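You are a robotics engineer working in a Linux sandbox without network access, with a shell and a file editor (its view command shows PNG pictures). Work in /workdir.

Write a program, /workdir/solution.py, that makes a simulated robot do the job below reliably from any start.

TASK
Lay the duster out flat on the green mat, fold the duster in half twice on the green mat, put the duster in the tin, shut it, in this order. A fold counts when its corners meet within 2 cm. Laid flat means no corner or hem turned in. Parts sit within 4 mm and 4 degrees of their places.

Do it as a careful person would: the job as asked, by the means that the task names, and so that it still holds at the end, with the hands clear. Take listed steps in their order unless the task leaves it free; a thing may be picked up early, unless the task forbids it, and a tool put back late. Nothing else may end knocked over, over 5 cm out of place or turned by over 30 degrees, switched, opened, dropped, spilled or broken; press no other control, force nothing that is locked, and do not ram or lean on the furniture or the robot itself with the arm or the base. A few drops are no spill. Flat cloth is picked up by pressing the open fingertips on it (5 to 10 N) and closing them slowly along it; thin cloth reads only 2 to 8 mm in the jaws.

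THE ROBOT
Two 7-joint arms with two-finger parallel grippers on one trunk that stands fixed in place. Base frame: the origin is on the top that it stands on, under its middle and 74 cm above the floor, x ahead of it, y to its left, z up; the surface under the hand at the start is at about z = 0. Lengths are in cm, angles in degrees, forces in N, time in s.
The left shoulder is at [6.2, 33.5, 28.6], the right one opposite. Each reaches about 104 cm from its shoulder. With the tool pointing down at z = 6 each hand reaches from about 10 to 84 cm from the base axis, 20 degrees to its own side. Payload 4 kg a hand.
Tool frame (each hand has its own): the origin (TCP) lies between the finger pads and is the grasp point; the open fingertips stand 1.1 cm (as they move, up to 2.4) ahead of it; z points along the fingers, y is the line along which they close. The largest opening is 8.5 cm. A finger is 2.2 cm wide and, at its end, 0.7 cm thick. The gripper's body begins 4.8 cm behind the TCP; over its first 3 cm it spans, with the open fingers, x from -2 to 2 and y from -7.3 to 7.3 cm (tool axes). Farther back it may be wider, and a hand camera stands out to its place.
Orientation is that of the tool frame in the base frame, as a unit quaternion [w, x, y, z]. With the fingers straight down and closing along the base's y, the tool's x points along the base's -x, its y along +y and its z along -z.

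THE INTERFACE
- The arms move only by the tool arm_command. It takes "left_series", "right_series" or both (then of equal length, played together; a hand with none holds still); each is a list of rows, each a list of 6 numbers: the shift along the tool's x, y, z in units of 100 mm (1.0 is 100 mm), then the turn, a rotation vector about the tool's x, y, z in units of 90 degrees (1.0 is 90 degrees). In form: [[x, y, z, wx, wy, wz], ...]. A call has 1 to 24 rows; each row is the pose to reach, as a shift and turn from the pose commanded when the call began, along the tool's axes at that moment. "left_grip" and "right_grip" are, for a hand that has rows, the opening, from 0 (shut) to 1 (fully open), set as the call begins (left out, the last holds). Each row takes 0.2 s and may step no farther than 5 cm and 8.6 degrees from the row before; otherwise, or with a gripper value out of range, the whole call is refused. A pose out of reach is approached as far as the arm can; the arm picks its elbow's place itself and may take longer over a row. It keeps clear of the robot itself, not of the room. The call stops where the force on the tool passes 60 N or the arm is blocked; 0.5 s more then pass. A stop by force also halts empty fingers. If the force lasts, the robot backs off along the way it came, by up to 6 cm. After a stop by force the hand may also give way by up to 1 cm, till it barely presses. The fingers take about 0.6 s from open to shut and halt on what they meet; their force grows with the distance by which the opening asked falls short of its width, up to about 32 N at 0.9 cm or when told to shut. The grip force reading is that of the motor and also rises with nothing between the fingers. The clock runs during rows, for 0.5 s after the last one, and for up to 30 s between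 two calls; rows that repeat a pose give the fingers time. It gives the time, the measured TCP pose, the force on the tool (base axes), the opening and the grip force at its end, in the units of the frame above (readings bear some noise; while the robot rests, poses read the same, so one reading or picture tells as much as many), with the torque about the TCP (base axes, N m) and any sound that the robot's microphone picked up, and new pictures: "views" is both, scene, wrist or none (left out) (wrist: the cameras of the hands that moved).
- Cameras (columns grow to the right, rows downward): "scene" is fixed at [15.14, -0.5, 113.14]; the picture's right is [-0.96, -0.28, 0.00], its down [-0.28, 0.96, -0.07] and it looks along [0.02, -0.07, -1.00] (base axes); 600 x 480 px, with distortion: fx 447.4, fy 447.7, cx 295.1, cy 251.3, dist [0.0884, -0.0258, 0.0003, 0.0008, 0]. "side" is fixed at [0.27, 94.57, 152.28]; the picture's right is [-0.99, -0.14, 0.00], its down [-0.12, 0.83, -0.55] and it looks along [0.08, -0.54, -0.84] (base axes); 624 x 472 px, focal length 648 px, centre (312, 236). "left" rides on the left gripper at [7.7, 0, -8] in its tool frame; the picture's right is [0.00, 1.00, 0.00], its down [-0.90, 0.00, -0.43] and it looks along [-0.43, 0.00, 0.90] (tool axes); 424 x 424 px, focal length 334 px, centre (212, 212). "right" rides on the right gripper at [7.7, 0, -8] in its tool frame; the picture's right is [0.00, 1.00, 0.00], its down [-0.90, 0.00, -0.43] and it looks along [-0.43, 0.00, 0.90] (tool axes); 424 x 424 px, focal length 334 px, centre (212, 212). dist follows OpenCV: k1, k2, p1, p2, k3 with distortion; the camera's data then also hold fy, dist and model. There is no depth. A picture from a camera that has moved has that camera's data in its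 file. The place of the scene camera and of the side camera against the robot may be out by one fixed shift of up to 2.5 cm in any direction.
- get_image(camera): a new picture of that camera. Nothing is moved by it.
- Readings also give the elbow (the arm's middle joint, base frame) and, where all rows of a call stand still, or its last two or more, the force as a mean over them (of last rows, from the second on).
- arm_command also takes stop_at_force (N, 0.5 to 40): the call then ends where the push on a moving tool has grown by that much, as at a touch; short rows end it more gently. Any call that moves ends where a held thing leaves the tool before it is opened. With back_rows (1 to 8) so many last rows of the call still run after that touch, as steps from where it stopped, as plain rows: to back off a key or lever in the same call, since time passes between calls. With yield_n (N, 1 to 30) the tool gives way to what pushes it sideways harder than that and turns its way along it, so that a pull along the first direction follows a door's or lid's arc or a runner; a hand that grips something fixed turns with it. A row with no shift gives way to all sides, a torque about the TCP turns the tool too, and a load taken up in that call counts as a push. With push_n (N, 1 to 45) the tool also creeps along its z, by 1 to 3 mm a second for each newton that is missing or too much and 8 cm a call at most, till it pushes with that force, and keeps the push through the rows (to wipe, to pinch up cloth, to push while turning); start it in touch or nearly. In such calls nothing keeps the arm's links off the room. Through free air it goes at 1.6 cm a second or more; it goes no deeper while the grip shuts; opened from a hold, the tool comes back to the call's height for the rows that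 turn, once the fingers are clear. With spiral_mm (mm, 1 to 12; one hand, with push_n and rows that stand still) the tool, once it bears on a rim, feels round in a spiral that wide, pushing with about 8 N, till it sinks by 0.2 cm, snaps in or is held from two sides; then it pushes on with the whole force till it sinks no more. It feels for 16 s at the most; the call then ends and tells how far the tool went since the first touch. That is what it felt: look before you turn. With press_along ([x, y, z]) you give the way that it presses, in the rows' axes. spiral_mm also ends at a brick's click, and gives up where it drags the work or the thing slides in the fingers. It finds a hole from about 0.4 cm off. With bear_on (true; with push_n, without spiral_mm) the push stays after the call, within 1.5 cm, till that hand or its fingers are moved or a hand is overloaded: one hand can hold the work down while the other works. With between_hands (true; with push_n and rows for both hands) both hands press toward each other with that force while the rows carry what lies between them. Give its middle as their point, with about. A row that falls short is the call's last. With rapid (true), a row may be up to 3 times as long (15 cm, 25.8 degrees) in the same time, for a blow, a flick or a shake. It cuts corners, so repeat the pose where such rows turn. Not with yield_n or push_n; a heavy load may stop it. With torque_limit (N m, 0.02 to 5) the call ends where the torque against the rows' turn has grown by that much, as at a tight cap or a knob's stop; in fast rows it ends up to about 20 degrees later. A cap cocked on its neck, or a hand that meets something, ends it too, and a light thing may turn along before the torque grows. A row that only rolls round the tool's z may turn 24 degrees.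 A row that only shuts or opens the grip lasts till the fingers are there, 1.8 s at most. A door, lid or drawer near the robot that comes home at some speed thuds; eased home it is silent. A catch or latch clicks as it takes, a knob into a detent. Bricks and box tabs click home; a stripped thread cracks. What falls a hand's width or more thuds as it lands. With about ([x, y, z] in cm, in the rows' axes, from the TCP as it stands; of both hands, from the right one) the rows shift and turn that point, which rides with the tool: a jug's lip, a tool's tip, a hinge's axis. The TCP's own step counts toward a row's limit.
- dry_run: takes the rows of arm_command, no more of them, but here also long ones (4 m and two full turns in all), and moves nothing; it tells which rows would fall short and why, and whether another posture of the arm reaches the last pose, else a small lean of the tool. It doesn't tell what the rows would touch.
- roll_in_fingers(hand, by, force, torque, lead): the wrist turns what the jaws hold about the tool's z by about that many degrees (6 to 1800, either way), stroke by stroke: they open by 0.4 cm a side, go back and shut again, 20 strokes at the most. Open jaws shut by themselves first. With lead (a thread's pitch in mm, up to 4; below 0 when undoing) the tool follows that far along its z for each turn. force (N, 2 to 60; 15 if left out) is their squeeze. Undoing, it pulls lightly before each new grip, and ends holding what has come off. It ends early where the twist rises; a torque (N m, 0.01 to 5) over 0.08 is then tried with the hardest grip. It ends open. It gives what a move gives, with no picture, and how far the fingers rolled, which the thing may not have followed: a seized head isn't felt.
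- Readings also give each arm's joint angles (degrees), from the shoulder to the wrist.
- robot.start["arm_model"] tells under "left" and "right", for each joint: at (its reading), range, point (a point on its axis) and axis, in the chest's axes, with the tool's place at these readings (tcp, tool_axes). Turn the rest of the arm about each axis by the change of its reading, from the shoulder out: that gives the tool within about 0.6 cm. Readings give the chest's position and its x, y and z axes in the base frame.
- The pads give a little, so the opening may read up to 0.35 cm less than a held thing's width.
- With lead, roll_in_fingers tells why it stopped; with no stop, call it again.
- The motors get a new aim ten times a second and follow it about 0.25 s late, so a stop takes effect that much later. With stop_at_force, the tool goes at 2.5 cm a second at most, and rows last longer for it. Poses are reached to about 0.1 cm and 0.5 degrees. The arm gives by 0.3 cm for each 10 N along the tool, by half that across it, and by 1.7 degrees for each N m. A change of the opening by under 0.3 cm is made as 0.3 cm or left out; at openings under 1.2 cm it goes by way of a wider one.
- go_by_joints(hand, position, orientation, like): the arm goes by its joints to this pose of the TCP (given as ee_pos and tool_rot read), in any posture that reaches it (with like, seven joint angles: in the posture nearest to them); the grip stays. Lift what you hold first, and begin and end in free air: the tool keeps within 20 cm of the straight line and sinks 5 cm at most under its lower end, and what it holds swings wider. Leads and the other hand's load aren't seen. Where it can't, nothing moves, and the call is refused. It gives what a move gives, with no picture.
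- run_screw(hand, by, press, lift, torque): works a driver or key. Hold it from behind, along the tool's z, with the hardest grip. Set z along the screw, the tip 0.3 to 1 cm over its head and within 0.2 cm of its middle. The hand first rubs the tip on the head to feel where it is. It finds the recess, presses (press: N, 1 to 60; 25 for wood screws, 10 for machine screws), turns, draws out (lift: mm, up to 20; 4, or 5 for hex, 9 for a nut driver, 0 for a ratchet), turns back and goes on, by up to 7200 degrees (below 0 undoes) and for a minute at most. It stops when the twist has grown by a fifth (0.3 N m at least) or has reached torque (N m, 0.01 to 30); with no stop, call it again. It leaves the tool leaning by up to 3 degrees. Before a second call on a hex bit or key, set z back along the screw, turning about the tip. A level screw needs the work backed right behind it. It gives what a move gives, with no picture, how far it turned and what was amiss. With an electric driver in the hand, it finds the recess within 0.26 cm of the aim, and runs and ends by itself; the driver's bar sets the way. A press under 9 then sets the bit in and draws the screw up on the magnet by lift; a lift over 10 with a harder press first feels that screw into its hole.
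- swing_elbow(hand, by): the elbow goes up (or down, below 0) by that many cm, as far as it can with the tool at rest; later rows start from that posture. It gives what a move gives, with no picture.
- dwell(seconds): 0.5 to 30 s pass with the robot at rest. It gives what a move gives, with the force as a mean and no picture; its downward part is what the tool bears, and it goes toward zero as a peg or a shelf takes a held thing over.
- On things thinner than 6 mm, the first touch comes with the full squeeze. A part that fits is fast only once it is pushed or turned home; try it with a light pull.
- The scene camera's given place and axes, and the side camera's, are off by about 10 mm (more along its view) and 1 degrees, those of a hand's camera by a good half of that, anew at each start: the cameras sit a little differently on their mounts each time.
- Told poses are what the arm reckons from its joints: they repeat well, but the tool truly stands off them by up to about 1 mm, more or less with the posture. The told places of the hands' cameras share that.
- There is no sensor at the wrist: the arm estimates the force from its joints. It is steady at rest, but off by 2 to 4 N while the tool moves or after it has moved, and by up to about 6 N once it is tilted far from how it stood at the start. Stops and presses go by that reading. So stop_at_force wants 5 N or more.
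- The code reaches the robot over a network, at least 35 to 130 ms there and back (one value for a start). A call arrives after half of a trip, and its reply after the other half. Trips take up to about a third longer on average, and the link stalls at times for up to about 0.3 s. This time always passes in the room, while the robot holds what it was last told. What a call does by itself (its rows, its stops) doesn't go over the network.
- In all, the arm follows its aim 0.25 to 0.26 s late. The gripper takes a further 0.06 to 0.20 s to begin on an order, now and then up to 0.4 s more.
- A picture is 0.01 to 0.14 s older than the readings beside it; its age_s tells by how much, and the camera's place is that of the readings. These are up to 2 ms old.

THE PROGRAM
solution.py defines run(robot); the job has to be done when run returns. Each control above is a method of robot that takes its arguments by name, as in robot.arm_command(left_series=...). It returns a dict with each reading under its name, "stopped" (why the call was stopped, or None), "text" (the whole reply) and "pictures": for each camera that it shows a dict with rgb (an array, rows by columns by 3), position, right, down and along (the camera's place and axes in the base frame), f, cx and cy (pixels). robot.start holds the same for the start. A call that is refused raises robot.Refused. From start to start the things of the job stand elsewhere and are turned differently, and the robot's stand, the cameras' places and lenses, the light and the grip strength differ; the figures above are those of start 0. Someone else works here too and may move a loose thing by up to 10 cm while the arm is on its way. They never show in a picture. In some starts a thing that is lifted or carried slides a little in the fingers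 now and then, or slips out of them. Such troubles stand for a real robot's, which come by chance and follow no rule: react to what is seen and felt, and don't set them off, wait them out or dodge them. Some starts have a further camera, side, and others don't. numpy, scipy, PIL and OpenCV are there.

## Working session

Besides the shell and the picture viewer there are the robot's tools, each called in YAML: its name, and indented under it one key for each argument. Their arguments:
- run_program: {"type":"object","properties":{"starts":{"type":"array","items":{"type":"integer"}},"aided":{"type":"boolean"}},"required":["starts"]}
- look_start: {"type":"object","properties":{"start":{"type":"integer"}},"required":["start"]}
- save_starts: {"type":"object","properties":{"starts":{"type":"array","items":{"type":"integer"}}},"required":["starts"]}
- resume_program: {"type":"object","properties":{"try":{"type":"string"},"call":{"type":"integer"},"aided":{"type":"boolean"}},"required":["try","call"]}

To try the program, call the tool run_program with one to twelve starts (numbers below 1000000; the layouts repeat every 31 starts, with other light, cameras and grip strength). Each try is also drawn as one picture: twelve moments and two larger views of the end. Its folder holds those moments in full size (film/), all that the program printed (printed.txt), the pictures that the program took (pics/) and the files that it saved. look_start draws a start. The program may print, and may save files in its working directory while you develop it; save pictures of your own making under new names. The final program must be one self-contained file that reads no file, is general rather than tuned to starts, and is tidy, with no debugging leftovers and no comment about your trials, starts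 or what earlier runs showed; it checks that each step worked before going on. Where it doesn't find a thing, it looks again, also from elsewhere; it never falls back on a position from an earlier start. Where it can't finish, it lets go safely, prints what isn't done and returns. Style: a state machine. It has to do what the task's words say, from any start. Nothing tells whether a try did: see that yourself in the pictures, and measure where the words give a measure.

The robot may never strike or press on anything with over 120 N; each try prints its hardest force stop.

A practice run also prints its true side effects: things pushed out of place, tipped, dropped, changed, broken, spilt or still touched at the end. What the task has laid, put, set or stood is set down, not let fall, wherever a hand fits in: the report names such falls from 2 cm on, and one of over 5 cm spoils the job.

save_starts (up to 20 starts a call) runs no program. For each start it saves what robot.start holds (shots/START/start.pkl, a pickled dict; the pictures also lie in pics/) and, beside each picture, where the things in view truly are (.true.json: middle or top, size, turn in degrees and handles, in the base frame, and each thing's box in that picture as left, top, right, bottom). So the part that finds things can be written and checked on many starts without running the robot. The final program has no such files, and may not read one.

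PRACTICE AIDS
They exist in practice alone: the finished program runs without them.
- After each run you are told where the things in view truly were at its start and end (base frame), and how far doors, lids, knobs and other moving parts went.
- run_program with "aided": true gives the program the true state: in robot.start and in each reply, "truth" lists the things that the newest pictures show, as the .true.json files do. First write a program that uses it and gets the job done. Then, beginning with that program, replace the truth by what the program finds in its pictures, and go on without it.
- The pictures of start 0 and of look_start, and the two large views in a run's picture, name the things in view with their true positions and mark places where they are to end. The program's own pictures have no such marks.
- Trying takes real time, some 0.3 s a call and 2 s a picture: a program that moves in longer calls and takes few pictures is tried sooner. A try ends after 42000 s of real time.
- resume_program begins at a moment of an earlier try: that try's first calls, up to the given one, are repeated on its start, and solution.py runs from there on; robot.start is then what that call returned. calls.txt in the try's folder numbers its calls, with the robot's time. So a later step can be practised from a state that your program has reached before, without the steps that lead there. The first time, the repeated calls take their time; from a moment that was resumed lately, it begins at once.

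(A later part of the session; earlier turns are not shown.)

```bash
cd /workdir; ls; ls dev runs; cat mk.sh; cat dev/core.py
```

```text
__pycache__
common.py
dev
ld.py
lg.py
m.png
m0.png
m1.png
m2.png
mk.sh
mon.py
o.py
pics
runs
shots
show.py
show2.py
solution.py
start0
t1.py
t2.py
t3.py
t4.py
v.py
dev:
arms.py
core.py
e1.py
e2.py
e3.py
e4.py
e5.py
e6.py
eyes.py
fake.py
lib0.py
sight.py
spy.py
x0.py
x1.py

runs:
003_start3
004_start3
005_start0
005_start16
005_start2
005_start3
006_start3
006_start7
007_start7
008_start3
008_start34
008_start65
008_start96
009_start3
009_start34
010_start34
011_start34
012_start34
013_start34
fake_start3
cat dev/core.py dev/sight.py dev/arms.py dev/eyes.py dev/spy.py dev/x1.py dev/$1.py > solution.py; python3 -m py_compile solution.py
import numpy as np
import cv2
from scipy.optimize import least_squares
from scipy.spatial.transform import Rotation as Rot

# ---------------------------------------------------------------- geometry

HANDS = ("left", "right")
OTHER = {"left": "right", "right": "left"}
SHOULDER = {"left": np.array([6.0, 33.0, 28.6]), "right": np.array([6.0, -33.0, 28.6])}
UPPER_ARM, FOREARM, WRIST_TO_TCP = 42.1, 31.5, 31.0
TCP_TO_TIP = 2.3
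FULL_OPENING = 8.5
SAFE_GAP = 2.5
UP = np.array([0, 0, 1.0, 0, 0, 0])

# Balls that enclose the hand: x, y, z in the tool frame, and radius.
HAND_BALLS = np.array([
    [0, 1.8, 0.6, 1.3], [0, -1.8, 0.6, 1.3], [0, 2.4, -2.2, 1.7], [0, -2.4, -2.2, 1.7],
    [0, 4.6, -6.3, 2.5], [0, -4.6, -6.3, 2.5], [0, 0, -6.3, 2.8], [0, 0, -11, 4.4], [-4.2, 0, -10.5, 2.6],
    [7.9, 0, -9.3, 2.2], [4.8, 2.6, -15, 2.7], [4.8, -2.6, -15, 2.7],
    [0, 0, -17.5, 4.3], [0, 0, -24, 4.3], [0, 0, -31, 5.5]])

# The robot's fixed parts as rods: one end, other end, radius.
FIXED_RODS = [((6, 33, 0), (6, 33, 16), 4.8), ((6, -33, 0), (6, -33, 16), 4.8),
              ((6, 33, 16), (6, 33, 29), 6.2), ((6, -33, 16), (6, -33, 29), 6.2),
              ((0, 0, -1), (0, 0, 0), 5.6), ((0, 0, 0), (0, 0, 9), 3.2), ((6.6, -2.2, 12), (6.6, 2.2, 12), 1.5),
              ((6.6, 2.2, 12), (-10, 2.2, 12), 1.5), ((6.6, -2.2, 12), (-10, -2.2, 12), 1.5),
              ((0, 0, 12), (-16, 0, 74), 2.8)]


def unit(deg):
    return np.array([np.cos(np.radians(deg)), np.sin(np.radians(deg))])


def heading(v):
    return np.degrees(np.arctan2(v[1], v[0]))


def nearest(angle, to, period=360):
    return to + (angle - to + period / 2) % period - period / 2


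def dist(a, b):
    return float(np.linalg.norm(np.asarray(a, float) - b))


def pose(xy, z, yaw, lean=0.0, toward=0.0):
    """Fingertip place, heading of the hand's camera side, and lean of the hand's body."""
    return np.r_[xy[0], xy[1], z, yaw, lean * unit(toward)]


def lean_matrix(p):
    return Rot.from_rotvec(np.c_[-p[:, 5], p[:, 4], np.zeros(len(p))], degrees=True).as_matrix()


def frames(poses):
    """TCP places and tool rotations of poses."""
    p = np.atleast_2d(poses)
    turn = Rot.from_euler("z", p[:, 3:4], degrees=True).as_matrix() * [1, -1, -1]
    rot = lean_matrix(p) @ turn
    return p[:, :3] - TCP_TO_TIP * rot[:, :, 2], rot


def posture(hand, poses):
    """Elbow-up joint angles (degrees, signs of the left arm), elbows and wrists of poses."""
    tcp, rot = frames(poses)
    wrist = tcp - WRIST_TO_TCP * rot[:, :, 2]
    v = wrist - SHOULDER[hand]
    span = np.linalg.norm(v, axis=1)
    swing = np.arctan2(v[:, 1], v[:, 0])
    bend = np.arccos(np.clip((span**2 - UPPER_ARM**2 - FOREARM**2) / (2 * UPPER_ARM * FOREARM), -1, 1))
    lift = np.arccos(v[:, 2] / span) - np.arctan2(FOREARM * np.sin(bend), UPPER_ARM + FOREARM * np.cos(bend))
    upper = Rot.from_euler("ZY", np.c_[swing, lift]).as_matrix()[:, :, 2]
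    m = Rot.from_euler("ZY", np.c_[swing, lift + bend]).as_matrix().transpose(0, 2, 1) @ (rot * [-1, -1, 1])
    angles = np.c_[-swing, lift, 0 * lift, bend, np.arctan2(m[:, 1, 2], m[:, 0, 2]),
                   np.arccos(np.clip(m[:, 2, 2], -1, 1)), np.arctan2(m[:, 2, 1], -m[:, 2, 0])]
    angles = np.degrees(angles)
    angles[:, 6] = nearest(angles[:, 6], -angles[:, 0] - np.atleast_2d(poses)[:, 3])
    return angles, SHOULDER[hand] + UPPER_ARM * upper, wrist


def unwound(hand, poses):
    """Poses with their yaw counted so that the last joint is within half a turn of its middle."""
    p = np.array(poses, float)
    p[..., 3] += 360 * np.round(posture(hand, p)[0][:, 6] / 360).reshape(p.shape[:-1])
    return p


def joint_margin(hand, poses):
    """Degrees left to the nearest joint limit or awkward posture."""
    q = posture(hand, poses)[0]
    return np.min([143 - q[:, 3], q[:, 3] - 15, q[:, 5] - 8, 114 - q[:, 5],
                   170 - abs(q[:, 6]), 110 - abs(q[:, 4])], axis=0)


def arm_balls(hand, poses, elbow=None):
    """Centres (pose, ball, xyz) and radii of balls round the hand, forearm and upper arm."""
    tcp, rot = frames(poses)
    _, guess, wrist = posture(hand, poses)
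    elbow = guess if elbow is None else np.atleast_2d(elbow)
    parts = [tcp[:, None] + np.einsum("nij,bj->nbi", rot, HAND_BALLS[:, :3]),
             np.stack([wrist + (elbow - wrist) * t for t in (0.25, 0.5, 0.75, 1)], 1),
             np.stack([elbow + (SHOULDER[hand] - elbow) * t for t in (0.2, 0.4, 0.6)], 1)]
    return np.concatenate(parts, 1), np.r_[HAND_BALLS[:, 3], 4.5, 4.5, 5.5, 6.5, 6.0, 5.5, 5.5]


def rod_distance(points, a, b):
    a, ab = np.asarray(a, float), np.subtract(b, a)
    t = np.clip((points - a) @ ab / (ab @ ab), 0, 1)
    return np.linalg.norm(points - a - t[..., None] * ab, axis=-1)


def ball_gap(first, second):
    (a, ra), (b, rb) = first, second
    gaps = np.linalg.norm(a[:, :, None] - b[:, None], axis=-1) - ra[:, None] - rb
    return gaps.min(axis=(1, 2))


class Rect:
    """A rectangle that lies level, with the height of its top."""

    def __init__(self, centre, yaw, size, top=0.0):
        self.centre, self.yaw, self.top = np.array(centre[:2], float), float(yaw), top
        self.size = np.broadcast_to(np.asarray(size, float), 2)

    def axes(self):
        return np.array([unit(self.yaw), unit(self.yaw + 90)])

    def at(self, u, v):
        return self.centre + np.array([u, v]) @ self.axes()

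    def corners(self):
        return np.array([self.at(*(self.size / 2 * s)) for s in ((1, 1), (-1, 1), (-1, -1), (1, -1))])

    def outside(self, xy):
        """Signed distance of points from the outline, below zero inside."""
        d = abs((np.asarray(xy)[..., :2] - self.centre) @ self.axes().T) - self.size / 2
        return np.linalg.norm(np.maximum(d, 0), axis=-1) + np.minimum(d.max(axis=-1), 0)

    def gap(self, points):
        return np.hypot(np.maximum(self.outside(points), 0), np.maximum(points[..., 2] - self.top, 0))


def clearance(hand, poses, boxes=()):
    """Smallest gap of the arm to the table, the robot's fixed parts, its own upper arm and boxes."""
    centres, radii = arm_balls(hand, poses)
    n = len(HAND_BALLS)
    gaps = [(centres[:, 2:, 2] - radii[2:]).min(1) + 1.0,
            ball_gap((centres[:, :n - 1], radii[:n - 1]), (centres[:, -3:], radii[-3:]))]
    gaps += [(rod_distance(centres[:, :-2], a, b) - r - radii[:-2]).min(1) for a, b, r in FIXED_RODS]
    gaps += [(box.gap(centres) - radii).min(1) for box in boxes]
    return np.min(gaps, axis=0)


def room_for(hand, poses, boxes, other=None):
    """Gap (cm) of poses to everything, the other arm's balls included; limits count as gaps."""
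    gaps = [clearance(hand, poses, boxes), 1 + joint_margin(hand, poses) / 3,
            (56 - np.linalg.norm(np.atleast_2d(poses)[:, 4:], axis=1)) / 4]
    if other is not None:
        gaps.append(ball_gap(arm_balls(hand, poses), other))
    return np.min(gaps, axis=0)


SWERVES = np.array([(0, 0, 0, yaw, x, y) for yaw in range(-40, 41, 20) for x in range(-40, 41, 8)
                    for y in range(-40, 41, 8) if np.hypot(x, y) <= 42], float)
SWERVE_COST = ((SWERVES / [1, 1, 1, 40, 24, 24])**2).sum(1)
SWERVE_STEP = (SWERVES[:, None, 3:] - SWERVES[:, 3:]) / [20, 8, 8]
SWERVE_STEP = np.where(abs(SWERVE_STEP).max(-1) > 1, np.inf, 0.4 * (SWERVE_STEP**2).sum(-1))


def swerve(hand, poses, boxes, other, fixed_end):
    """Leans and turns the hand along a fingertip path as little as keeps the arm clear."""
    cost, came_from = np.where(SWERVE_COST == 0, 0, np.inf), []
    for i in range(1, len(poses)):
        beside = other and (other[0][[min(i, len(other[0]) - 1)]], other[1])
        room = room_for(hand, poses[i] + SWERVES, boxes, beside)
        total = cost[:, None] + SWERVE_STEP
        came_from.append(total.argmin(0))
        cost = total.min(0) + SWERVE_COST + 3 * np.maximum(SAFE_GAP - room, 0)**2
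    chosen = [SWERVE_COST.argmin() if fixed_end else cost.argmin()]
    for back in came_from[::-1]:
        chosen.append(back[chosen[-1]])
    offsets = SWERVES[chosen[::-1]]
    offsets[1:-1] = (offsets[:-2] + 2 * offsets[1:-1] + offsets[2:]) / 4
    return poses + offsets
```

```bash
cd /workdir; cat dev/arms.py dev/eyes.py
```

```text
# ---------------------------------------------------------------- arms

MIRROR = {"left": np.ones(7), "right": np.array([-1, 1, -1, 1, -1, 1, -1])}


class Trouble(Exception):
    """A step did not go as planned."""


class Arms:
    """Moves both hands through poses given in the base frame."""

    def __init__(self, robot):
        self.robot, self.reading = robot, robot.start
        self.boxes = []

    def tcp(self, hand):
        w, x, y, z = self.reading[hand + "_tool_rot"]
        return np.array(self.reading[hand + "_ee_pos"], float), Rot.from_quat([x, y, z, w]).as_matrix()

    def width(self, hand):
        return self.reading[hand + "_grip_width"]

    def force(self, hand):
        return np.array(self.reading[hand + "_wrist_force"], float)

    def where(self, hand):
        """The hand's pose, with its yaw counted the way the last joint has turned."""
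        place, rot = self.tcp(hand)
        p = pose(place + TCP_TO_TIP * rot[:, 2], place[2] + TCP_TO_TIP * rot[2, 2], 0,
                 np.degrees(np.arccos(np.clip(-rot[2, 2], -1, 1))), heading(-rot[:, 2]))
        p[3] = heading((lean_matrix(p[None])[0].T @ rot)[:, 0])
        q = posture(hand, p)[0][0]
        turned = self.reading[hand + "_joint angles"][6] * MIRROR[hand][6]
        p[3] += 360 * np.round((q[6] - turned) / 360)
        return p

    def balls(self, hand):
        return arm_balls(hand, self.where(hand), self.reading[hand + "_elbow"])

    def trace(self, routes, step=3.5, turn=7.5):
        """Evenly spaced poses from where the hands are through their waypoints."""
        ways = {h: [self.where(h)] + list(np.atleast_2d(r)) for h, r in routes.items()}
        legs = max(map(len, ways.values()))
        ways = np.array([w + w[-1:] * (legs - len(w)) for w in ways.values()])
        rows = []
        for a, b in zip(ways.swapaxes(0, 1)[:-1], ways.swapaxes(0, 1)[1:]):
            spin = np.linalg.norm((b - a)[:, 3:], axis=1).max()
            shift = np.linalg.norm((b - a)[:, :3], axis=1).max() + TCP_TO_TIP * np.radians(spin) / 2
            n = int(np.ceil(max(shift / step, spin / turn, 1)))
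            rows += [a + (b - a) * k / n for k in range(1, n + 1)]
        return dict(zip(routes, np.array(rows).swapaxes(0, 1)))

    def series(self, hand, poses):
        place, rot = self.tcp(hand)
        places, rots = frames(poses)
        turns = Rot.from_matrix(rot.T @ rots).as_rotvec(degrees=True)
        return np.c_[(places - place) @ rot / 10, turns / 90].tolist()

    def play(self, rows, grip=None, views="none", **options):
        """Runs rows of poses, in as many calls as they need; False if a call was stopped."""
        count = len(next(iter(rows.values())))
        for part in np.array_split(np.arange(count), -(-count // 24)):
            call = {h + "_series": self.series(h, r[part]) for h, r in rows.items()}
            call.update({h + "_grip": opening / FULL_OPENING for h, opening in (grip or {}).items()})
            self.reading = self.robot.arm_command(views=views if part[-1] == count - 1 else "none", **call, **options)
            if self.reading["stopped"] or "out of reach" in self.reading["text"]:
                return False
        return True

    def move(self, routes, step=3.5, turn=7.5, **options):
        return self.play(self.trace(routes, step, turn), **options)

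    def hold(self, hands, rows, **options):
        return self.play({h: np.tile(self.where(h), (rows, 1)) for h in hands}, **options)

    def margin(self, rows):
        """Smallest gap (cm) along rows of poses; near joint limits count as small gaps."""
        balls = {h: arm_balls(h, rows[h]) if h in rows else self.balls(h) for h in HANDS}
        gaps = [ball_gap(balls["left"], balls["right"])]
        for hand, poses in rows.items():
            gaps += [clearance(hand, poses, self.boxes), 1 + joint_margin(hand, poses) / 3]
        return np.min(gaps, axis=0)

    def steer(self, routes, fixed_end=True, step=2.5):
        """Poses along the routes, with the hands leaned and turned where they lack room."""
        plain = {h: np.vstack([self.where(h), r]) for h, r in self.trace(routes, step, 7.5).items()}
        rows = dict(plain)
        for mind_other in (False, True):
            for hand in rows:
                other = arm_balls(OTHER[hand], rows[OTHER[hand]]) if OTHER[hand] in rows else self.balls(OTHER[hand])
                if OTHER[hand] in rows and not mind_other:
                    other = None
                if room_for(hand, rows[hand], self.boxes, other)[2:].min(initial=np.inf) < SAFE_GAP - 0.7:
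                    rows[hand] = swerve(hand, plain[hand], self.boxes, other, fixed_end)
        return {h: r[1:] for h, r in rows.items()}

    def set_posture(self, hand, p):
        """Takes the arm to pose p with its elbow straight up."""
        place, rot = frames(p)
        angles = posture(hand, p)[0][0] * MIRROR[hand]
        x, y, z, w = Rot.from_matrix(rot[0]).as_quat()
        self.reading = self.robot.go_by_joints(hand=hand, position=place[0].tolist(),
                                               orientation=[float(w), float(x), float(y), float(z)],
                                               like=angles.tolist())

    def touch(self, targets):
        """Lowers the hands, one after the other, till they meet what lies under them."""
        for hand, p in targets.items():
            self.move({hand: p - UP * 0.6}, step=0.5, stop_at_force=5)

    def press(self, hand, push, rows, **options):
        down = -self.tcp(hand)[1][2]
        self.hold([hand], rows, push_n=float(np.clip(push, 2, 14)), press_along=down.tolist(), **options)

    def pinch(self, hand, p, opening=3.6, push=7.5, views="none"):
        """Presses the open fingertips on cloth at pose p and closes them along it."""
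        self.move({hand: p + UP * 1.0}, step=2.0, grip={hand: opening}, views=views)
        push += np.clip(self.force(hand)[2], -1, 4)
        self.touch({hand: p})
        self.press(hand, push, 3)
        self.press(hand, push, 6, grip={hand: 0}, views=views)
        return self.width(hand) > 0.1

    def glide(self, routes, fixed_end=True, step=3.5, **options):
        """Moves along routes with the hands leaned as they need; a way without room is refused."""
        rows = self.trace(self.steer(routes, fixed_end, step), 4.4, 7.9)
        if self.margin(rows)[2:].min(initial=np.inf) < -1.0:
            raise Trouble("there is no room for the arms")
        return self.play(rows, **options)

    def travel(self, hand, goal, height=13.0, **options):
        """Takes an empty hand to a pose, over what stands on the table and round the robot."""
        start = self.where(hand)
        near = dist(start[:2], goal[:2]) < 5
        rise, drop = (p + UP * max(0 if near else height - p[2], 0) for p in (start, goal))
        middle, best = (rise + drop) / 2, None
        for x, y, z in ((0, 0, 0), (10, 0, 6), (20, 0, 8), (10, -12, 6), (10, 12, 6), (0, 0, 16)):
            route = [rise, middle + [x, y, z, 0, 0, 0], drop, goal]
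            route = [b for a, b in zip([start] + route, route) if dist(a, b) > 0.01] or [goal]
            rows = self.trace(self.steer({hand: route}, step=4.0), 4.4, 7.9)
            gaps = self.margin(rows)
            merit = gaps[1:].min(initial=SAFE_GAP) - min(gaps[0], gaps[-1], SAFE_GAP)
            if best is None or merit > best[0]:
                best = merit, gaps[1:].min(initial=SAFE_GAP), rows
            if merit > -1.2:
                break
        if best[1] < -1.0 or not self.play(best[2], **options):
            raise Trouble(f"the {hand} hand does not get through")


# ---------------------------------------------------------------- looking

class Eyes:
    """Takes pictures, from wherever a thing can be seen best."""

    def __init__(self, robot, arms):
        self.robot, self.arms = robot, arms
        self.gains = {name: white_gains(p["rgb"]) for name, p in robot.start["pictures"].items()}
        self.fixes = {name: np.zeros(6) for name in self.gains}

    def hiding(self, but=None):
        """Balls round the robot's parts, except for one hand."""
        parts = [FIXED_BALLS]
        for hand in HANDS:
            centres, radii = self.arms.balls(hand)
            first = len(HAND_BALLS) if hand == but else 0
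            parts.append((centres[0, first:], radii[first:]))
        return np.vstack([c for c, _ in parts]), np.hstack([r for _, r in parts])

    def snap(self, camera):
        if camera in HANDS:
            self.arms.hold([camera], 1, views="wrist")
            picture, opening = self.arms.reading["pictures"][camera], self.arms.width(camera)
        else:
            picture, opening = self.robot.get_image(camera=camera)["pictures"][camera], None
        return Sight(picture, self.gains[camera], self.fixes[camera], self.hiding(camera), opening)

    def viewpoint(self, hand, xy, height, reach, yaw=None):
        """The pose from which a hand's camera best sees a round place on the table."""
        poses = np.array([pose((0, 0), 0, y, lean, y) for y in range(0, 360, 15) for lean in (-32, -20, -8, 4, 16)])
        tcp, rot = frames(poses)
        eye, aim = tcp + rot @ CAMERA_PLACE, rot @ CAMERA_AIM
        wanted = np.r_[xy[:2], 0] + aim * height / aim[:, 2:]
        poses[:, :3] = wanted - eye
        poses = unwound(hand, poses)
        ring = np.array([np.r_[xy[:2] + reach * unit(a), 0] for a in range(0, 360, 30)])
        other = self.arms.balls(OTHER[hand])
        centres, radii = np.vstack([FIXED_BALLS[0], other[0][0]]), np.r_[FIXED_BALLS[1], other[1]]
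        hidden = [np.mean([(rod_distance(centres, e, p) < radii).any() for p in ring]) for e in wanted]
        here = self.arms.where(hand)
        turn = abs(poses[:, 3] - here[3]) / 150 if yaw is None else abs(nearest(poses[:, 3], yaw) - yaw) / 30
        cost = (2 * np.maximum(SAFE_GAP + 1 - room_for(hand, poses, self.arms.boxes, other), 0) + turn
                + 3 * np.array(hidden) + np.degrees(np.arccos(-aim[:, 2])) / 20
                + np.maximum(abs(posture(hand, poses)[0][:, 6]) - 130, 0) / 10)
        return poses[cost.argmin()]

    def look(self, hand, xy, height, reach=10.0, yaw=None):
        self.arms.travel(hand, self.viewpoint(hand, xy, height, reach, yaw), grip={hand: FULL_OPENING})
        return self.snap(hand)
```

```bash
cd /workdir; cat dev/sight.py dev/spy.py dev/x1.py dev/e6.py
```

```text
# ---------------------------------------------------------------- pictures

CAMERA_PLACE = np.array([7.7, 0, -8.0])
CAMERA_AIM = np.array([-0.33, 0, 0.944])
TINT_LEVEL = {"yellow": 0.33, "green": 0.22, "blue": 0.25}
FIXED_BALLS = (np.vstack([np.linspace(a, b, 2 + int(dist(a, b) / 2)) for a, b, _ in FIXED_RODS]),
               np.hstack([np.full(2 + int(dist(a, b) / 2), r) for a, b, r in FIXED_RODS]))


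def white_gains(rgb):
    """Channel gains that make the greyish parts of a picture grey."""
    pixels = rgb.reshape(-1, 3).astype(float)
    top, low = pixels.max(1), pixels.min(1)
    greys = pixels[(top - low < 0.25 * top) & (top > 40) & (top < 245)]
    if len(greys) < 1000:
        return np.ones(3)
    return 1 / np.median(greys / greys.mean(1, keepdims=True), axis=0)


class Sight:
    """One picture: its camera, how yellow, green and blue it is, and where the robot hides the room."""

    def __init__(self, picture, gains, fix, balls, opening=None):
        self.told_place = np.array(picture["position"], float)
        self.told_axes = np.array([picture["right"], picture["down"], picture["along"]], float).T
        self.focal = np.array([picture["f"], picture.get("fy", picture["f"])], float)
        self.middle = np.array([picture["cx"], picture["cy"]], float)
        self.lens = picture.get("dist", (0,) * 5)
        self.correct(fix)
        r, g, b = cv2.GaussianBlur((picture["rgb"] * gains).astype(np.float32), (0, 0), 0.7).transpose(2, 0, 1)
        top = np.max([r, g, b], axis=0) + 10
        self.tint = {"yellow": np.minimum(r - b, 1.3 * (g - b)) / top, "green": np.minimum(g - r, 2 * (g - b)) / top,
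                     "blue": np.minimum(b - r, 1.6 * (b - g)) / top}
        self.clear = np.pad(np.ones(np.array(r.shape) - 6, np.uint8), 3)
        for centre, radius in zip(*balls):
            depth = (centre - self.place) @ self.axes[:, 2]
            if depth > max(radius, 0.5 * dist(centre, self.place)):
                size = radius * self.focal[0] * dist(centre, self.place) / depth**2
                cv2.circle(self.clear, self.pixels(centre).round().astype(int).tolist(), int(size), 0, -1)
        if opening is not None:
            rows, columns = np.indices(r.shape) - self.middle[::-1, None, None]
            self.clear[(rows > 25 + 3 * opening) & (abs(columns) > 13 * opening - 18) | (rows > 180)] = 0

    def correct(self, fix):
        """Shifts (cm) and turns (degrees) the camera in its own axes."""
        self.place = self.told_place + self.told_axes @ fix[:3]
        self.axes = self.told_axes @ Rot.from_rotvec(fix[3:], degrees=True).as_matrix()

    def pixels(self, points):
        p = (points - self.place) @ self.axes
        x, y = np.clip(np.moveaxis(p[..., :2] / np.maximum(p[..., 2:], 1e-3), -1, 0), -1.5, 1.5)
        k1, k2, p1, p2, k3 = self.lens
        r = np.minimum(x * x + y * y, 1.2)
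        gain = 1 + k1 * r + k2 * r**2 + k3 * r**3
        bent = [x * gain + 2 * p1 * x * y + p2 * (r + 2 * x * x), y * gain + p1 * (r + 2 * y * y) + 2 * p2 * x * y]
        return np.stack(bent, -1) * self.focal + self.middle

    def ground(self, pixels, z):
        """Where the rays of a hand camera's pixels meet the level z."""
        rays = np.c_[(pixels - self.middle) / self.focal, np.ones(len(pixels))] @ self.axes.T
        return self.place[:2] + rays[:, :2] * ((z - self.place[2]) / np.minimum(rays[:, 2:], -1e-3))

    def sample(self, points, colour):
        """Whether each point of a grid has the colour, and whether it can be seen."""
        at = self.pixels(points).astype(np.float32)
        clear = self.clear.copy()
        if colour == "yellow":
            clear[cv2.dilate(np.uint8(self.tint["blue"] > TINT_LEVEL["blue"]), None, iterations=2) > 0] = 0
        return (cv2.remap(self.tint[colour], at, None, cv2.INTER_LINEAR) > TINT_LEVEL[colour],
                cv2.remap(clear, at, None, cv2.INTER_NEAREST) > 0)

    def outline(self, colour):
        """Pixels on the outer edges of a colour's large patches, where they border on plain ground."""
        fine = cv2.resize(self.tint[colour], None, fx=3, fy=3, interpolation=cv2.INTER_LINEAR)
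        patches = cv2.findContours(np.uint8(fine > TINT_LEVEL[colour]), cv2.RETR_EXTERNAL, cv2.CHAIN_APPROX_NONE)[0]
        points = np.vstack([np.zeros((0, 2))] + [p[::8, 0] for p in patches if len(p) > 300]) / 3 - 1 / 3
        plain = self.clear.copy()
        for other in TINT_LEVEL.keys() - {colour}:
            plain[self.tint[other] > TINT_LEVEL[other]] = 0
        columns, rows = points.round().astype(int).T
        return points[cv2.erode(plain, None, iterations=4)[rows, columns] > 0]


class Chart:
    """A view of one colour from straight above, merged from sights."""

    def __init__(self, sights, colour, centre, reach, cell, z=0.3):
        self.cell, self.origin = cell, np.asarray(centre[:2], float) - reach
        steps = np.arange(0, 2 * reach, cell)
        self.xy = np.stack(np.meshgrid(steps, steps), -1) + self.origin
        points = np.dstack([self.xy, np.full(self.xy.shape[:2], z)])
        coloured, visible = np.array([s.sample(points, colour) for s in sights]).swapaxes(0, 1)
        self.seen = visible.any(0)
        self.seen[[0, -1]] = self.seen[:, [0, -1]] = False
        self.mask = self.seen & (coloured | ~visible).all(0)

    def places(self, cells):
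        return self.origin + np.asarray(cells) * self.cell

    def read(self, grid, xy):
        cells = np.clip(np.round((np.asarray(xy) - self.origin) / self.cell).astype(int), 0, len(grid) - 1)
        return grid[cells[..., 1], cells[..., 0]]

    def disc(self, radius):
        n = int(round(radius / self.cell))
        return np.uint8(np.hypot(*np.mgrid[-n:n + 1, -n:n + 1]) <= n + 0.3)

    def keep_largest(self, gap):
        """Drops all but the largest patch, with its narrow gaps and its holes filled."""
        closed = cv2.morphologyEx(np.uint8(self.mask), cv2.MORPH_CLOSE, self.disc(gap))
        patches = cv2.findContours(closed, cv2.RETR_EXTERNAL, cv2.CHAIN_APPROX_NONE)[0]
        self.rim, filled = np.zeros((0, 2)), np.zeros_like(closed)
        if patches:
            rim = max(patches, key=cv2.contourArea)
            self.rim = self.places(rim[:, 0])
            cv2.drawContours(filled, [rim], 0, 1, -1)
        self.mask = filled > 0
        self.area = self.mask.sum() * self.cell**2
        return self

    def open_rim(self, clear_by=0.6):
        """The outline of the largest patch, where nothing hides what lies beside it."""
        return self.rim[self.read(cv2.erode(np.uint8(self.seen | self.mask), self.disc(clear_by)), self.rim) > 0]


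def bounding(points, top=0.0):
    centre, size, yaw = cv2.minAreaRect(np.float32(points))
    return Rect(centre, yaw, size, top)


def calibrate(sights, mat):
    """The mat, and each hand camera's small offset on its mount, from the mat's edges in several sights."""
    edges = [(hand, s, s.outline("green")) for hand, s in sights]
    edges = [(hand, s, e[abs(mat.outside(s.ground(e, mat.top))) < 2.5]) for hand, s, e in edges]

    def unpack(v):
        return Rect(v[:2], v[2], v[3:5], mat.top), {"left": v[5:11], "right": v[11:]}

    def misfit(v):
        rect, fixes = unpack(v)
        parts = [v[5:] / 12]
        for hand, s, e in edges:
            s.correct(fixes[hand])
            parts.append(rect.outside(s.ground(e, rect.top)) / 3)
        return np.hstack(parts)

    v = np.r_[mat.centre, mat.yaw, mat.size, np.zeros(12)]
    for scale in (0.2, 0.03):
        v = least_squares(misfit, v, loss="cauchy", f_scale=scale, max_nfev=40).x
    return unpack(v)


def find_squares(sights, side):
    """Blue squares on the table, best first, each with whether it has a knob in its middle."""
    chart = Chart(sights, "blue", (28, -12), 50, 0.5, z=2.0)
    votes = np.where(chart.seen, np.where(chart.mask, 1.0, -1.0), 0).astype(np.float32)
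    offsets = np.stack(np.meshgrid(*[np.arange(-32, 33) * chart.cell] * 2), -1)
    yaws, scores = np.arange(0, 90, 6), []
    for yaw in yaws:
        outside = Rect((0, 0), yaw, side).outside(offsets)
        kernel = (outside < 0) - 0.5 * ((outside > 1) & (outside < 3.5))
        scores.append(cv2.filter2D(votes, -1, kernel / (outside < 0).sum(), borderType=cv2.BORDER_CONSTANT))
    scores, found = np.array(scores), []
    while len(found) < 2 and scores.max() > 0.75:
        k, row, column = np.unravel_index(scores.argmax(), scores.shape)
        square = Rect(chart.xy[row, column], yaws[k], side)
        scores[:, square.outside(chart.xy) < 0.35 * side] = 0
        middle = np.linalg.norm(chart.xy - square.centre, axis=-1) < 4
        found.append((square, (middle & chart.seen & ~chart.mask).sum() * chart.cell**2 > 2))
    return found


def fit_box(sights, guess, top):
    """Fits the outline of a blue box to the sights; gives it with the share of its outline that fits."""
    levels = np.linspace(0, top, 5)
    rays = np.hstack([[s.ground(e, z) for z in levels] for s in sights for e in [s.outline("blue")]])
    rays = rays[:, abs(guess.outside(rays).min(0)) < 2.5]
    if rays.shape[1] < 30:
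        return guess, 0.0

    def misfit(v):
        return np.r_[Rect(v[:2], v[2], v[3]).outside(rays).min(0), v[3] - guess.size[0]]

    v = np.r_[guess.centre, guess.yaw, guess.size[0]]
    for scale in (0.6, 0.08):
        v = least_squares(misfit, v, loss="cauchy", f_scale=scale, max_nfev=40).x
    box = Rect(v[:2], v[2], v[3], top)
    fitting = rays[-1, abs(misfit(v)[:-1]) < 0.2] - box.centre
    return box, len(np.unique(np.degrees(np.arctan2(fitting[:, 1], fitting[:, 0])) // 15)) / 24


import pickle as _pk, time as _tm
class Spy:
    def __init__(s,r):
        s._r=r; s.start=r.start; s.Refused=r.Refused; s.n=0; s.t0=_tm.time(); s.f=open('log.txt','w'); s.truth={}; s._keep(r.start)
    def note(s,*a): print(*a,file=s.f,flush=True)
    def _keep(s,r):
        for t in r.get('truth',[]) or []: s.truth[t['name']]=t
        if r.get('pictures'):
            d=dict(r); d['pictures']={c:dict(p,rgb=cv2.imencode('.png',p['rgb'])[1]) for c,p in r['pictures'].items()}
            _pk.dump(d,open(f'r{s.n:03d}.pkl','wb'))
            for t in r.get('truth',[]) or []:
                if t['name']=='duster': s.note('    T',t['own_corners'],'top',t['top_z'],'open',t['lies_open'],{k:v for k,v in t.items() if k not in('name','own_corners','top_z','lies_open','corners','box','centre')} or '')
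    def __getattr__(s,name):
        def f(**k):
            s.n+=1
            try: r=getattr(s._r,name)(**k)
            except s.Refused as e: s.note(s.n,name,'REFUSED',e); raise
            o={a:b for a,b in k.items() if not a.endswith('series') and a not in('press_along','orientation','like') and b!='none'}
            s.note(s.n,name[:4],f"t={r.get('time')} real={_tm.time()-s.t0:.0f}",o,(r.get('stopped') or '')[:110], r['text'][:300] if name=='dry_run' else [l for l in r['text'].split('\n') if 'reach' in l] or '')
            for h in HANDS:
                if (h+'_series' in k or k.get('hand')==h) and h+'_ee_pos' in r:
                    s.note('   ',h[0],r[h+'_ee_pos'],'F',r[h+'_wrist_force'],'w',r[h+'_grip_width'],r[h+'_finger_force'],'q',[round(x) for x in r[h+'_joint angles']],'e',[round(x) for x in r[h+'_elbow']])
            s._keep(r)
            return r
        return f

import os
def startno(): return int(os.getcwd().split('start')[-1])
def corners(robot): return np.array(robot.truth['duster']['own_corners'])
_play=Arms.play
def play(self,rows,*a,**k):
    m=self.margin(rows)
    if len(m)>6 or m.min()<1: self.robot.note('  margin',m.min().round(1),'at',m.argmin(),'of',len(m),{h:np.round(r[-1]).tolist() for h,r in rows.items()})
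    if m.min()<1 and os.environ.get('V'):
        for i in range(len(m)):
            if m[i]<1: print(self.robot.n+1,i,m[i].round(1),[(h[0],rows[h][i].round().astype(int).tolist(),float(clearance(h,rows[h][i],self.boxes).round(1)[0]),int(joint_margin(h,rows[h][i])[0])) for h in rows])
    return _play(self,rows,*a,**k)
Arms.play=play
PARK={'left':pose([42,27],28,0),'right':pose([37,-36],28,0)}
def run(robot):
    robot=Spy(robot); a=Arms(robot); e=Eyes(robot,a)
    a.boxes=[Rect((115,0),0,(100,400),200),Rect((0,-111),0,(400,100),200),Rect((50,92),0,(28,100),32)]
    a.set_posture('right',PARK['right'])
    a.travel('left',PARK['left'])
    e.snap('scene')
    c=corners(robot).mean(0)
    e.look('right',np.array([36,-24]),58,20)
    e.look('right',np.array([15,17]),56,18,yaw=70)
    e.look('right',np.array([27,10]),26,8,yaw=-30)
    e.look('right',np.array([27,10]),32,8,yaw=170)
    a.travel('right',PARK['right'])
    e.look('left',np.array([18,15]),56,18,yaw=-40)
    e.look('left',np.array([28,3]),26,8,yaw=50)
    e.look('left',np.array([28,3]),32,8,yaw=-140)
    e.look('left',c,40,13)
    robot.note('done')
```

run_program:
  starts: [0,1,2,4,8,27]
  aided: true

```text
start 0: the program ran to its end; ended at 57 s after 22 calls; force stops 0; side effects: none; picture: runs/014_start0/film.png
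truly, at the start (base frame, cm): duster middle [10.2, -13.2, 2.0], its own corners [[6.0, -10.5, 0.1], [10.5, -23.5, 0.1], [14.7, -23.5, 0.1], [12.4, -1.9, 0.3]], 33% lying open; green mat top [15.0, 17.0, 0.2], turned -90.0 degrees; tin top [44.9, -7.2, 0.4], turned 54.0 degrees; tin middle [44.9, -7.2, 2.5], turned 54.0 degrees; tin lid middle [33.5, -42.2, 1.8], turned 7.0 degrees
truly, at the end (base frame, cm): duster middle [10.2, -13.2, 2.0], its own corners [[6.0, -10.5, 0.1], [10.5, -23.5, 0.1], [14.7, -23.5, 0.1], [12.4, -1.9, 0.3]], 33% lying open; green mat top [15.0, 17.0, 0.2], turned -90.0 degrees; tin top [44.9, -7.2, 0.4], turned 54.0 degrees; tin middle [44.9, -7.2, 2.5], turned 54.0 degrees; tin lid middle [33.5, -42.2, 1.8], turned 7.0 degrees

start 1: the program ran to its end; ended at 59 s after 22 calls; force stops 0; side effects: none; picture: runs/014_start1/film.png
truly, at the start (base frame, cm): duster middle [5.0, -14.7, 1.8], its own corners [[0.4, -10.9, 0.1], [0.7, -24.5, 0.1], [6.0, -25.1, 3.4], [10.7, -6.0, 0.1]], 35% lying open; green mat top [15.0, 17.0, 0.2], turned -90.0 degrees; tin top [43.7, -6.2, 0.5], turned 14.0 degrees; tin middle [43.8, -6.2, 2.6], turned 14.0 degrees; tin lid middle [40.9, -32.4, 1.8], turned -85.0 degrees
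truly, at the end (base frame, cm): duster middle [5.0, -14.7, 1.8], its own corners [[0.4, -10.9, 0.1], [0.7, -24.5, 0.1], [6.0, -25.1, 3.4], [10.7, -6.0, 0.1]], 35% lying open; green mat top [15.0, 17.0, 0.2], turned -90.0 degrees; tin top [43.7, -6.2, 0.5], turned 14.0 degrees; tin middle [43.8, -6.2, 2.6], turned 14.0 degrees; tin lid middle [40.9, -32.4, 1.8], turned -85.0 degrees

start 2: the program ran to its end; ended at 58 s after 22 calls; force stops 0; side effects: none; picture: runs/014_start2/film.png
truly, at the start (base frame, cm): duster middle [5.7, -14.9, 1.7], its own corners [[2.1, -11.6, 0.1], [3.3, -24.8, 0.1], [6.3, -25.8, 1.2], [14.4, -6.0, 0.1]], 36% lying open; green mat top [15.0, 17.0, 0.2], turned -90.0 degrees; tin top [42.1, -11.9, 0.4], turned -159.0 degrees; tin middle [42.1, -11.9, 2.5], turned -159.0 degrees; tin lid middle [27.0, -42.7, 1.8], turned 136.0 degrees
truly, at the end (base frame, cm): duster middle [5.7, -14.9, 1.7], its own corners [[2.1, -11.6, 0.1], [3.3, -24.8, 0.1], [6.3, -25.8, 1.2], [14.4, -6.0, 0.1]], 36% lying open; green mat top [15.0, 17.0, 0.2], turned -90.0 degrees; tin top [42.1, -11.9, 0.4], turned -159.0 degrees; tin middle [42.1, -11.9, 2.5], turned -159.0 degrees; tin lid middle [27.0, -42.7, 1.8], turned 136.0 degrees

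start 4: the program ran to its end; ended at 59 s after 22 calls; force stops 0; side effects: none; picture: runs/014_start4/film.png
truly, at the start (base frame, cm): duster middle [9.5, -15.5, 1.7], its own corners [[5.4, -13.0, 0.1], [11.1, -24.6, 0.6], [14.1, -25.8, 0.5], [13.3, -2.4, 0.1]], 39% lying open; green mat top [15.0, 17.0, 0.2], turned -90.0 degrees; tin top [41.3, -15.0, 0.4], turned -140.0 degrees; tin middle [41.3, -15.0, 2.5], turned -140.0 degrees; tin lid middle [27.8, -41.8, 1.8], turned -78.0 degrees
truly, at the end (base frame, cm): duster middle [9.5, -15.5, 1.7], its own corners [[5.4, -13.0, 0.1], [11.1, -24.6, 0.6], [14.1, -25.8, 0.5], [13.3, -2.4, 0.1]], 39% lying open; green mat top [15.0, 17.0, 0.2], turned -90.0 degrees; tin top [41.3, -15.0, 0.4], turned -140.0 degrees; tin middle [41.3, -15.0, 2.5], turned -140.0 degrees; tin lid middle [27.8, -41.8, 1.8], turned -78.0 degrees

start 8: the program ran to its end; ended at 56 s after 22 calls; force stops 0; side effects: none; picture: runs/014_start8/film.png
truly, at the start (base frame, cm): duster middle [9.6, -16.4, 2.0], its own corners [[4.8, -12.3, 0.2], [8.7, -26.4, 0.5], [11.3, -25.2, 2.4], [14.7, -4.0, 0.2]], 33% lying open; green mat top [15.0, 17.0, 0.2], turned -90.0 degrees; tin top [34.8, -1.2, 0.6], turned 165.0 degrees; tin middle [34.8, -1.2, 2.7], turned 165.0 degrees; tin lid middle [37.7, -36.8, 1.8], turned -156.0 degrees
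truly, at the end (base frame, cm): duster middle [9.6, -16.4, 2.0], its own corners [[4.8, -12.3, 0.2], [8.7, -26.4, 0.5], [11.3, -25.2, 2.4], [14.7, -4.0, 0.2]], 33% lying open; green mat top [15.0, 17.0, 0.2], turned -90.0 degrees; tin top [34.8, -1.2, 0.6], turned 165.0 degrees; tin middle [34.8, -1.2, 2.7], turned 165.0 degrees; tin lid middle [37.7, -36.8, 1.8], turned -156.0 degrees

start 27: the program ran to its end; ended at 58 s after 22 calls; force stops 0; side effects: none; picture: runs/014_start27/film.png
truly, at the start (base frame, cm): duster middle [7.0, -15.4, 1.9], its own corners [[2.5, -13.4, 0.1], [6.7, -24.6, 1.6], [12.6, -24.0, 0.1], [10.4, -2.3, 0.2]], 34% lying open; green mat top [15.0, 17.0, 0.2], turned -90.0 degrees; tin top [38.6, -4.6, 0.5], turned 12.0 degrees; tin middle [38.6, -4.6, 2.6], turned 12.0 degrees; tin lid middle [36.8, -35.8, 1.8], turned -46.0 degrees
truly, at the end (base frame, cm): duster middle [7.0, -15.4, 1.9], its own corners [[2.5, -13.4, 0.1], [6.7, -24.6, 1.6], [12.6, -24.0, 0.1], [10.4, -2.3, 0.2]], 34% lying open; green mat top [15.0, 17.0, 0.2], turned -90.0 degrees; tin top [38.6, -4.6, 0.5], turned 12.0 degrees; tin middle [38.6, -4.6, 2.6], turned 12.0 degrees; tin lid middle [36.8, -35.8, 1.8], turned -46.0 degrees
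```

```bash
cd /workdir; cat v.py common.py; ls runs/014_start0; grep -v '^    ' runs/014_start0/log.txt | head -60
```

```text
# v.py cols H run:n:cam ...   (cam: l r s d)
import sys;from ld import *
cols,H=int(sys.argv[1]),int(sys.argv[2]);ims=[];C=dict(l='left',r='right',s='scene',d='side')
run=None
for a in sys.argv[3:]:
    if '_' in a: run=a;continue
    n=int(a.rstrip('lrsd'))
    for c in a.lstrip('0123456789'):
        im=ld(run,n)['pictures'][C[c]]['rgb'][:,:,::-1]
        im=cv2.resize(im,(int(im.shape[1]*H/im.shape[0]),H),interpolation=cv2.INTER_AREA if H<im.shape[0] else cv2.INTER_CUBIC)
        cv2.putText(im,f'{run[:3]}.{run[9:]} {n}{c}',(3,14),0,.5,(0,0,255),1);ims.append(im)
rows=[np.hstack(ims[i:i+cols]) for i in range(0,len(ims),cols)]
W=max(r.shape[1] for r in rows)
cv2.imwrite('/workdir/m.png',np.vstack([np.pad(r,((0,0),(0,W-r.shape[1]),(0,0))) for r in rows]))
import pickle, json, numpy as np, cv2, sys
def load(s): return pickle.load(open(f'shots/{s}/start.pkl','rb'))
def truth(s): return json.load(open(f'shots/{s}/pics/000_scene.true.json'))['things']
def proj(p,P):
    P=np.asarray(P,float)-p['position']
    x=P@p['right'];y=P@p['down'];z=P@p['along']
    x=x/z;y=y/z
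    if 'dist' in p:
        k1,k2,p1,p2,k3=p['dist'];r=x*x+y*y;g=1+k1*r+k2*r*r+k3*r**3
        x,y=x*g+2*p1*x*y+p2*(r+2*x*x),y*g+p1*(r+2*y*y)+2*p2*x*y
    return np.stack([x*p['f']+p['cx'],y*p.get('fy',p['f'])+p['cy']],-1)
def ortho(p,x0,x1,y0,y1,res,z=0):
    xs=np.arange(x1,x0,-res);ys=np.arange(y1,y0,-res)
    X,Y=np.meshgrid(xs,ys,indexing='ij')
    uv=proj(p,np.stack([X,Y,np.full_like(X,z)],-1)).astype(np.float32)
    return cv2.remap(p['rgb'],uv[...,0],uv[...,1],cv2.INTER_CUBIC)
calls.txt
film
film.png
log.txt
pics
printed.txt
r000.pkl
r003.pkl
r005.pkl
r007.pkl
r009.pkl
r012.pkl
r015.pkl
r017.pkl
r020.pkl
r022.pkl
solution.py
1 go_b t=7.7 real=18 {'hand': 'right', 'position': [37.0, -36.0, 30.3]}  
  margin 8.9 at 23 of 24 {'left': [42.0, 27.0, 28.0, 0.0, 0.0, 0.0]}
2 arm_ t=13.1 real=32 {}  
3 get_ t=None real=33 {'camera': 'scene'}  
4 arm_ t=15.1 real=38 {'right_grip': 1.0}  
5 arm_ t=15.8 real=41 {'views': 'wrist'}  
  margin 8.5 at 11 of 12 {'right': [14.0, 13.0, 44.0, 75.0, -5.0, -19.0]}
6 arm_ t=19.6 real=50 {'right_grip': 1.0}  
7 arm_ t=21.1 real=54 {'views': 'wrist'}  
  margin 4.5 at 15 of 16 {'right': [23.0, 12.0, 14.0, -30.0, -17.0, 10.0]}
8 arm_ t=24.9 real=63 {'right_grip': 1.0}  
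9 arm_ t=25.7 real=66 {'views': 'wrist'}  
  margin 5.3 at 0 of 28 {'right': [31.0, 9.0, 20.0, 165.0, 19.0, -5.0]}
10 arm_ t=29.1 real=76 {'right_grip': 1.0}  
11 arm_ t=32.5 real=85 {'right_grip': 1.0}  
12 arm_ t=33.2 real=88 {'views': 'wrist'}  
  margin 10.1 at 0 of 24 {'right': [37.0, -36.0, 28.0, 0.0, 0.0, 0.0]}
13 arm_ t=38.6 real=100 {}  
  margin 7.6 at 9 of 10 {'left': [15.0, 18.0, 44.0, -45.0, -14.0, 14.0]}
14 arm_ t=41.3 real=107 {'left_grip': 1.0}  
15 arm_ t=42.1 real=109 {'views': 'wrist'}  
  margin 9.0 at 0 of 14 {'left': [25.0, 0.0, 14.0, 45.0, -14.0, -14.0]}
16 arm_ t=46.5 real=120 {'left_grip': 1.0}  
17 arm_ t=47.2 real=123 {'views': 'wrist'}  
  margin 11.8 at 14 of 26 {'left': [31.0, 6.0, 20.0, -135.0, 14.0, 14.0]}
18 arm_ t=50.5 real=130 {'left_grip': 1.0}  
19 arm_ t=53.6 real=137 {'left_grip': 1.0}  
20 arm_ t=54.4 real=140 {'views': 'wrist'}  
  margin 12.7 at 0 of 8 {'left': [14.0, -12.0, 28.0, -135.0, 14.0, 14.0]}
21 arm_ t=56.6 real=144 {'left_grip': 1.0}  
22 arm_ t=57.3 real=146 {'views': 'wrist'}  
done
```

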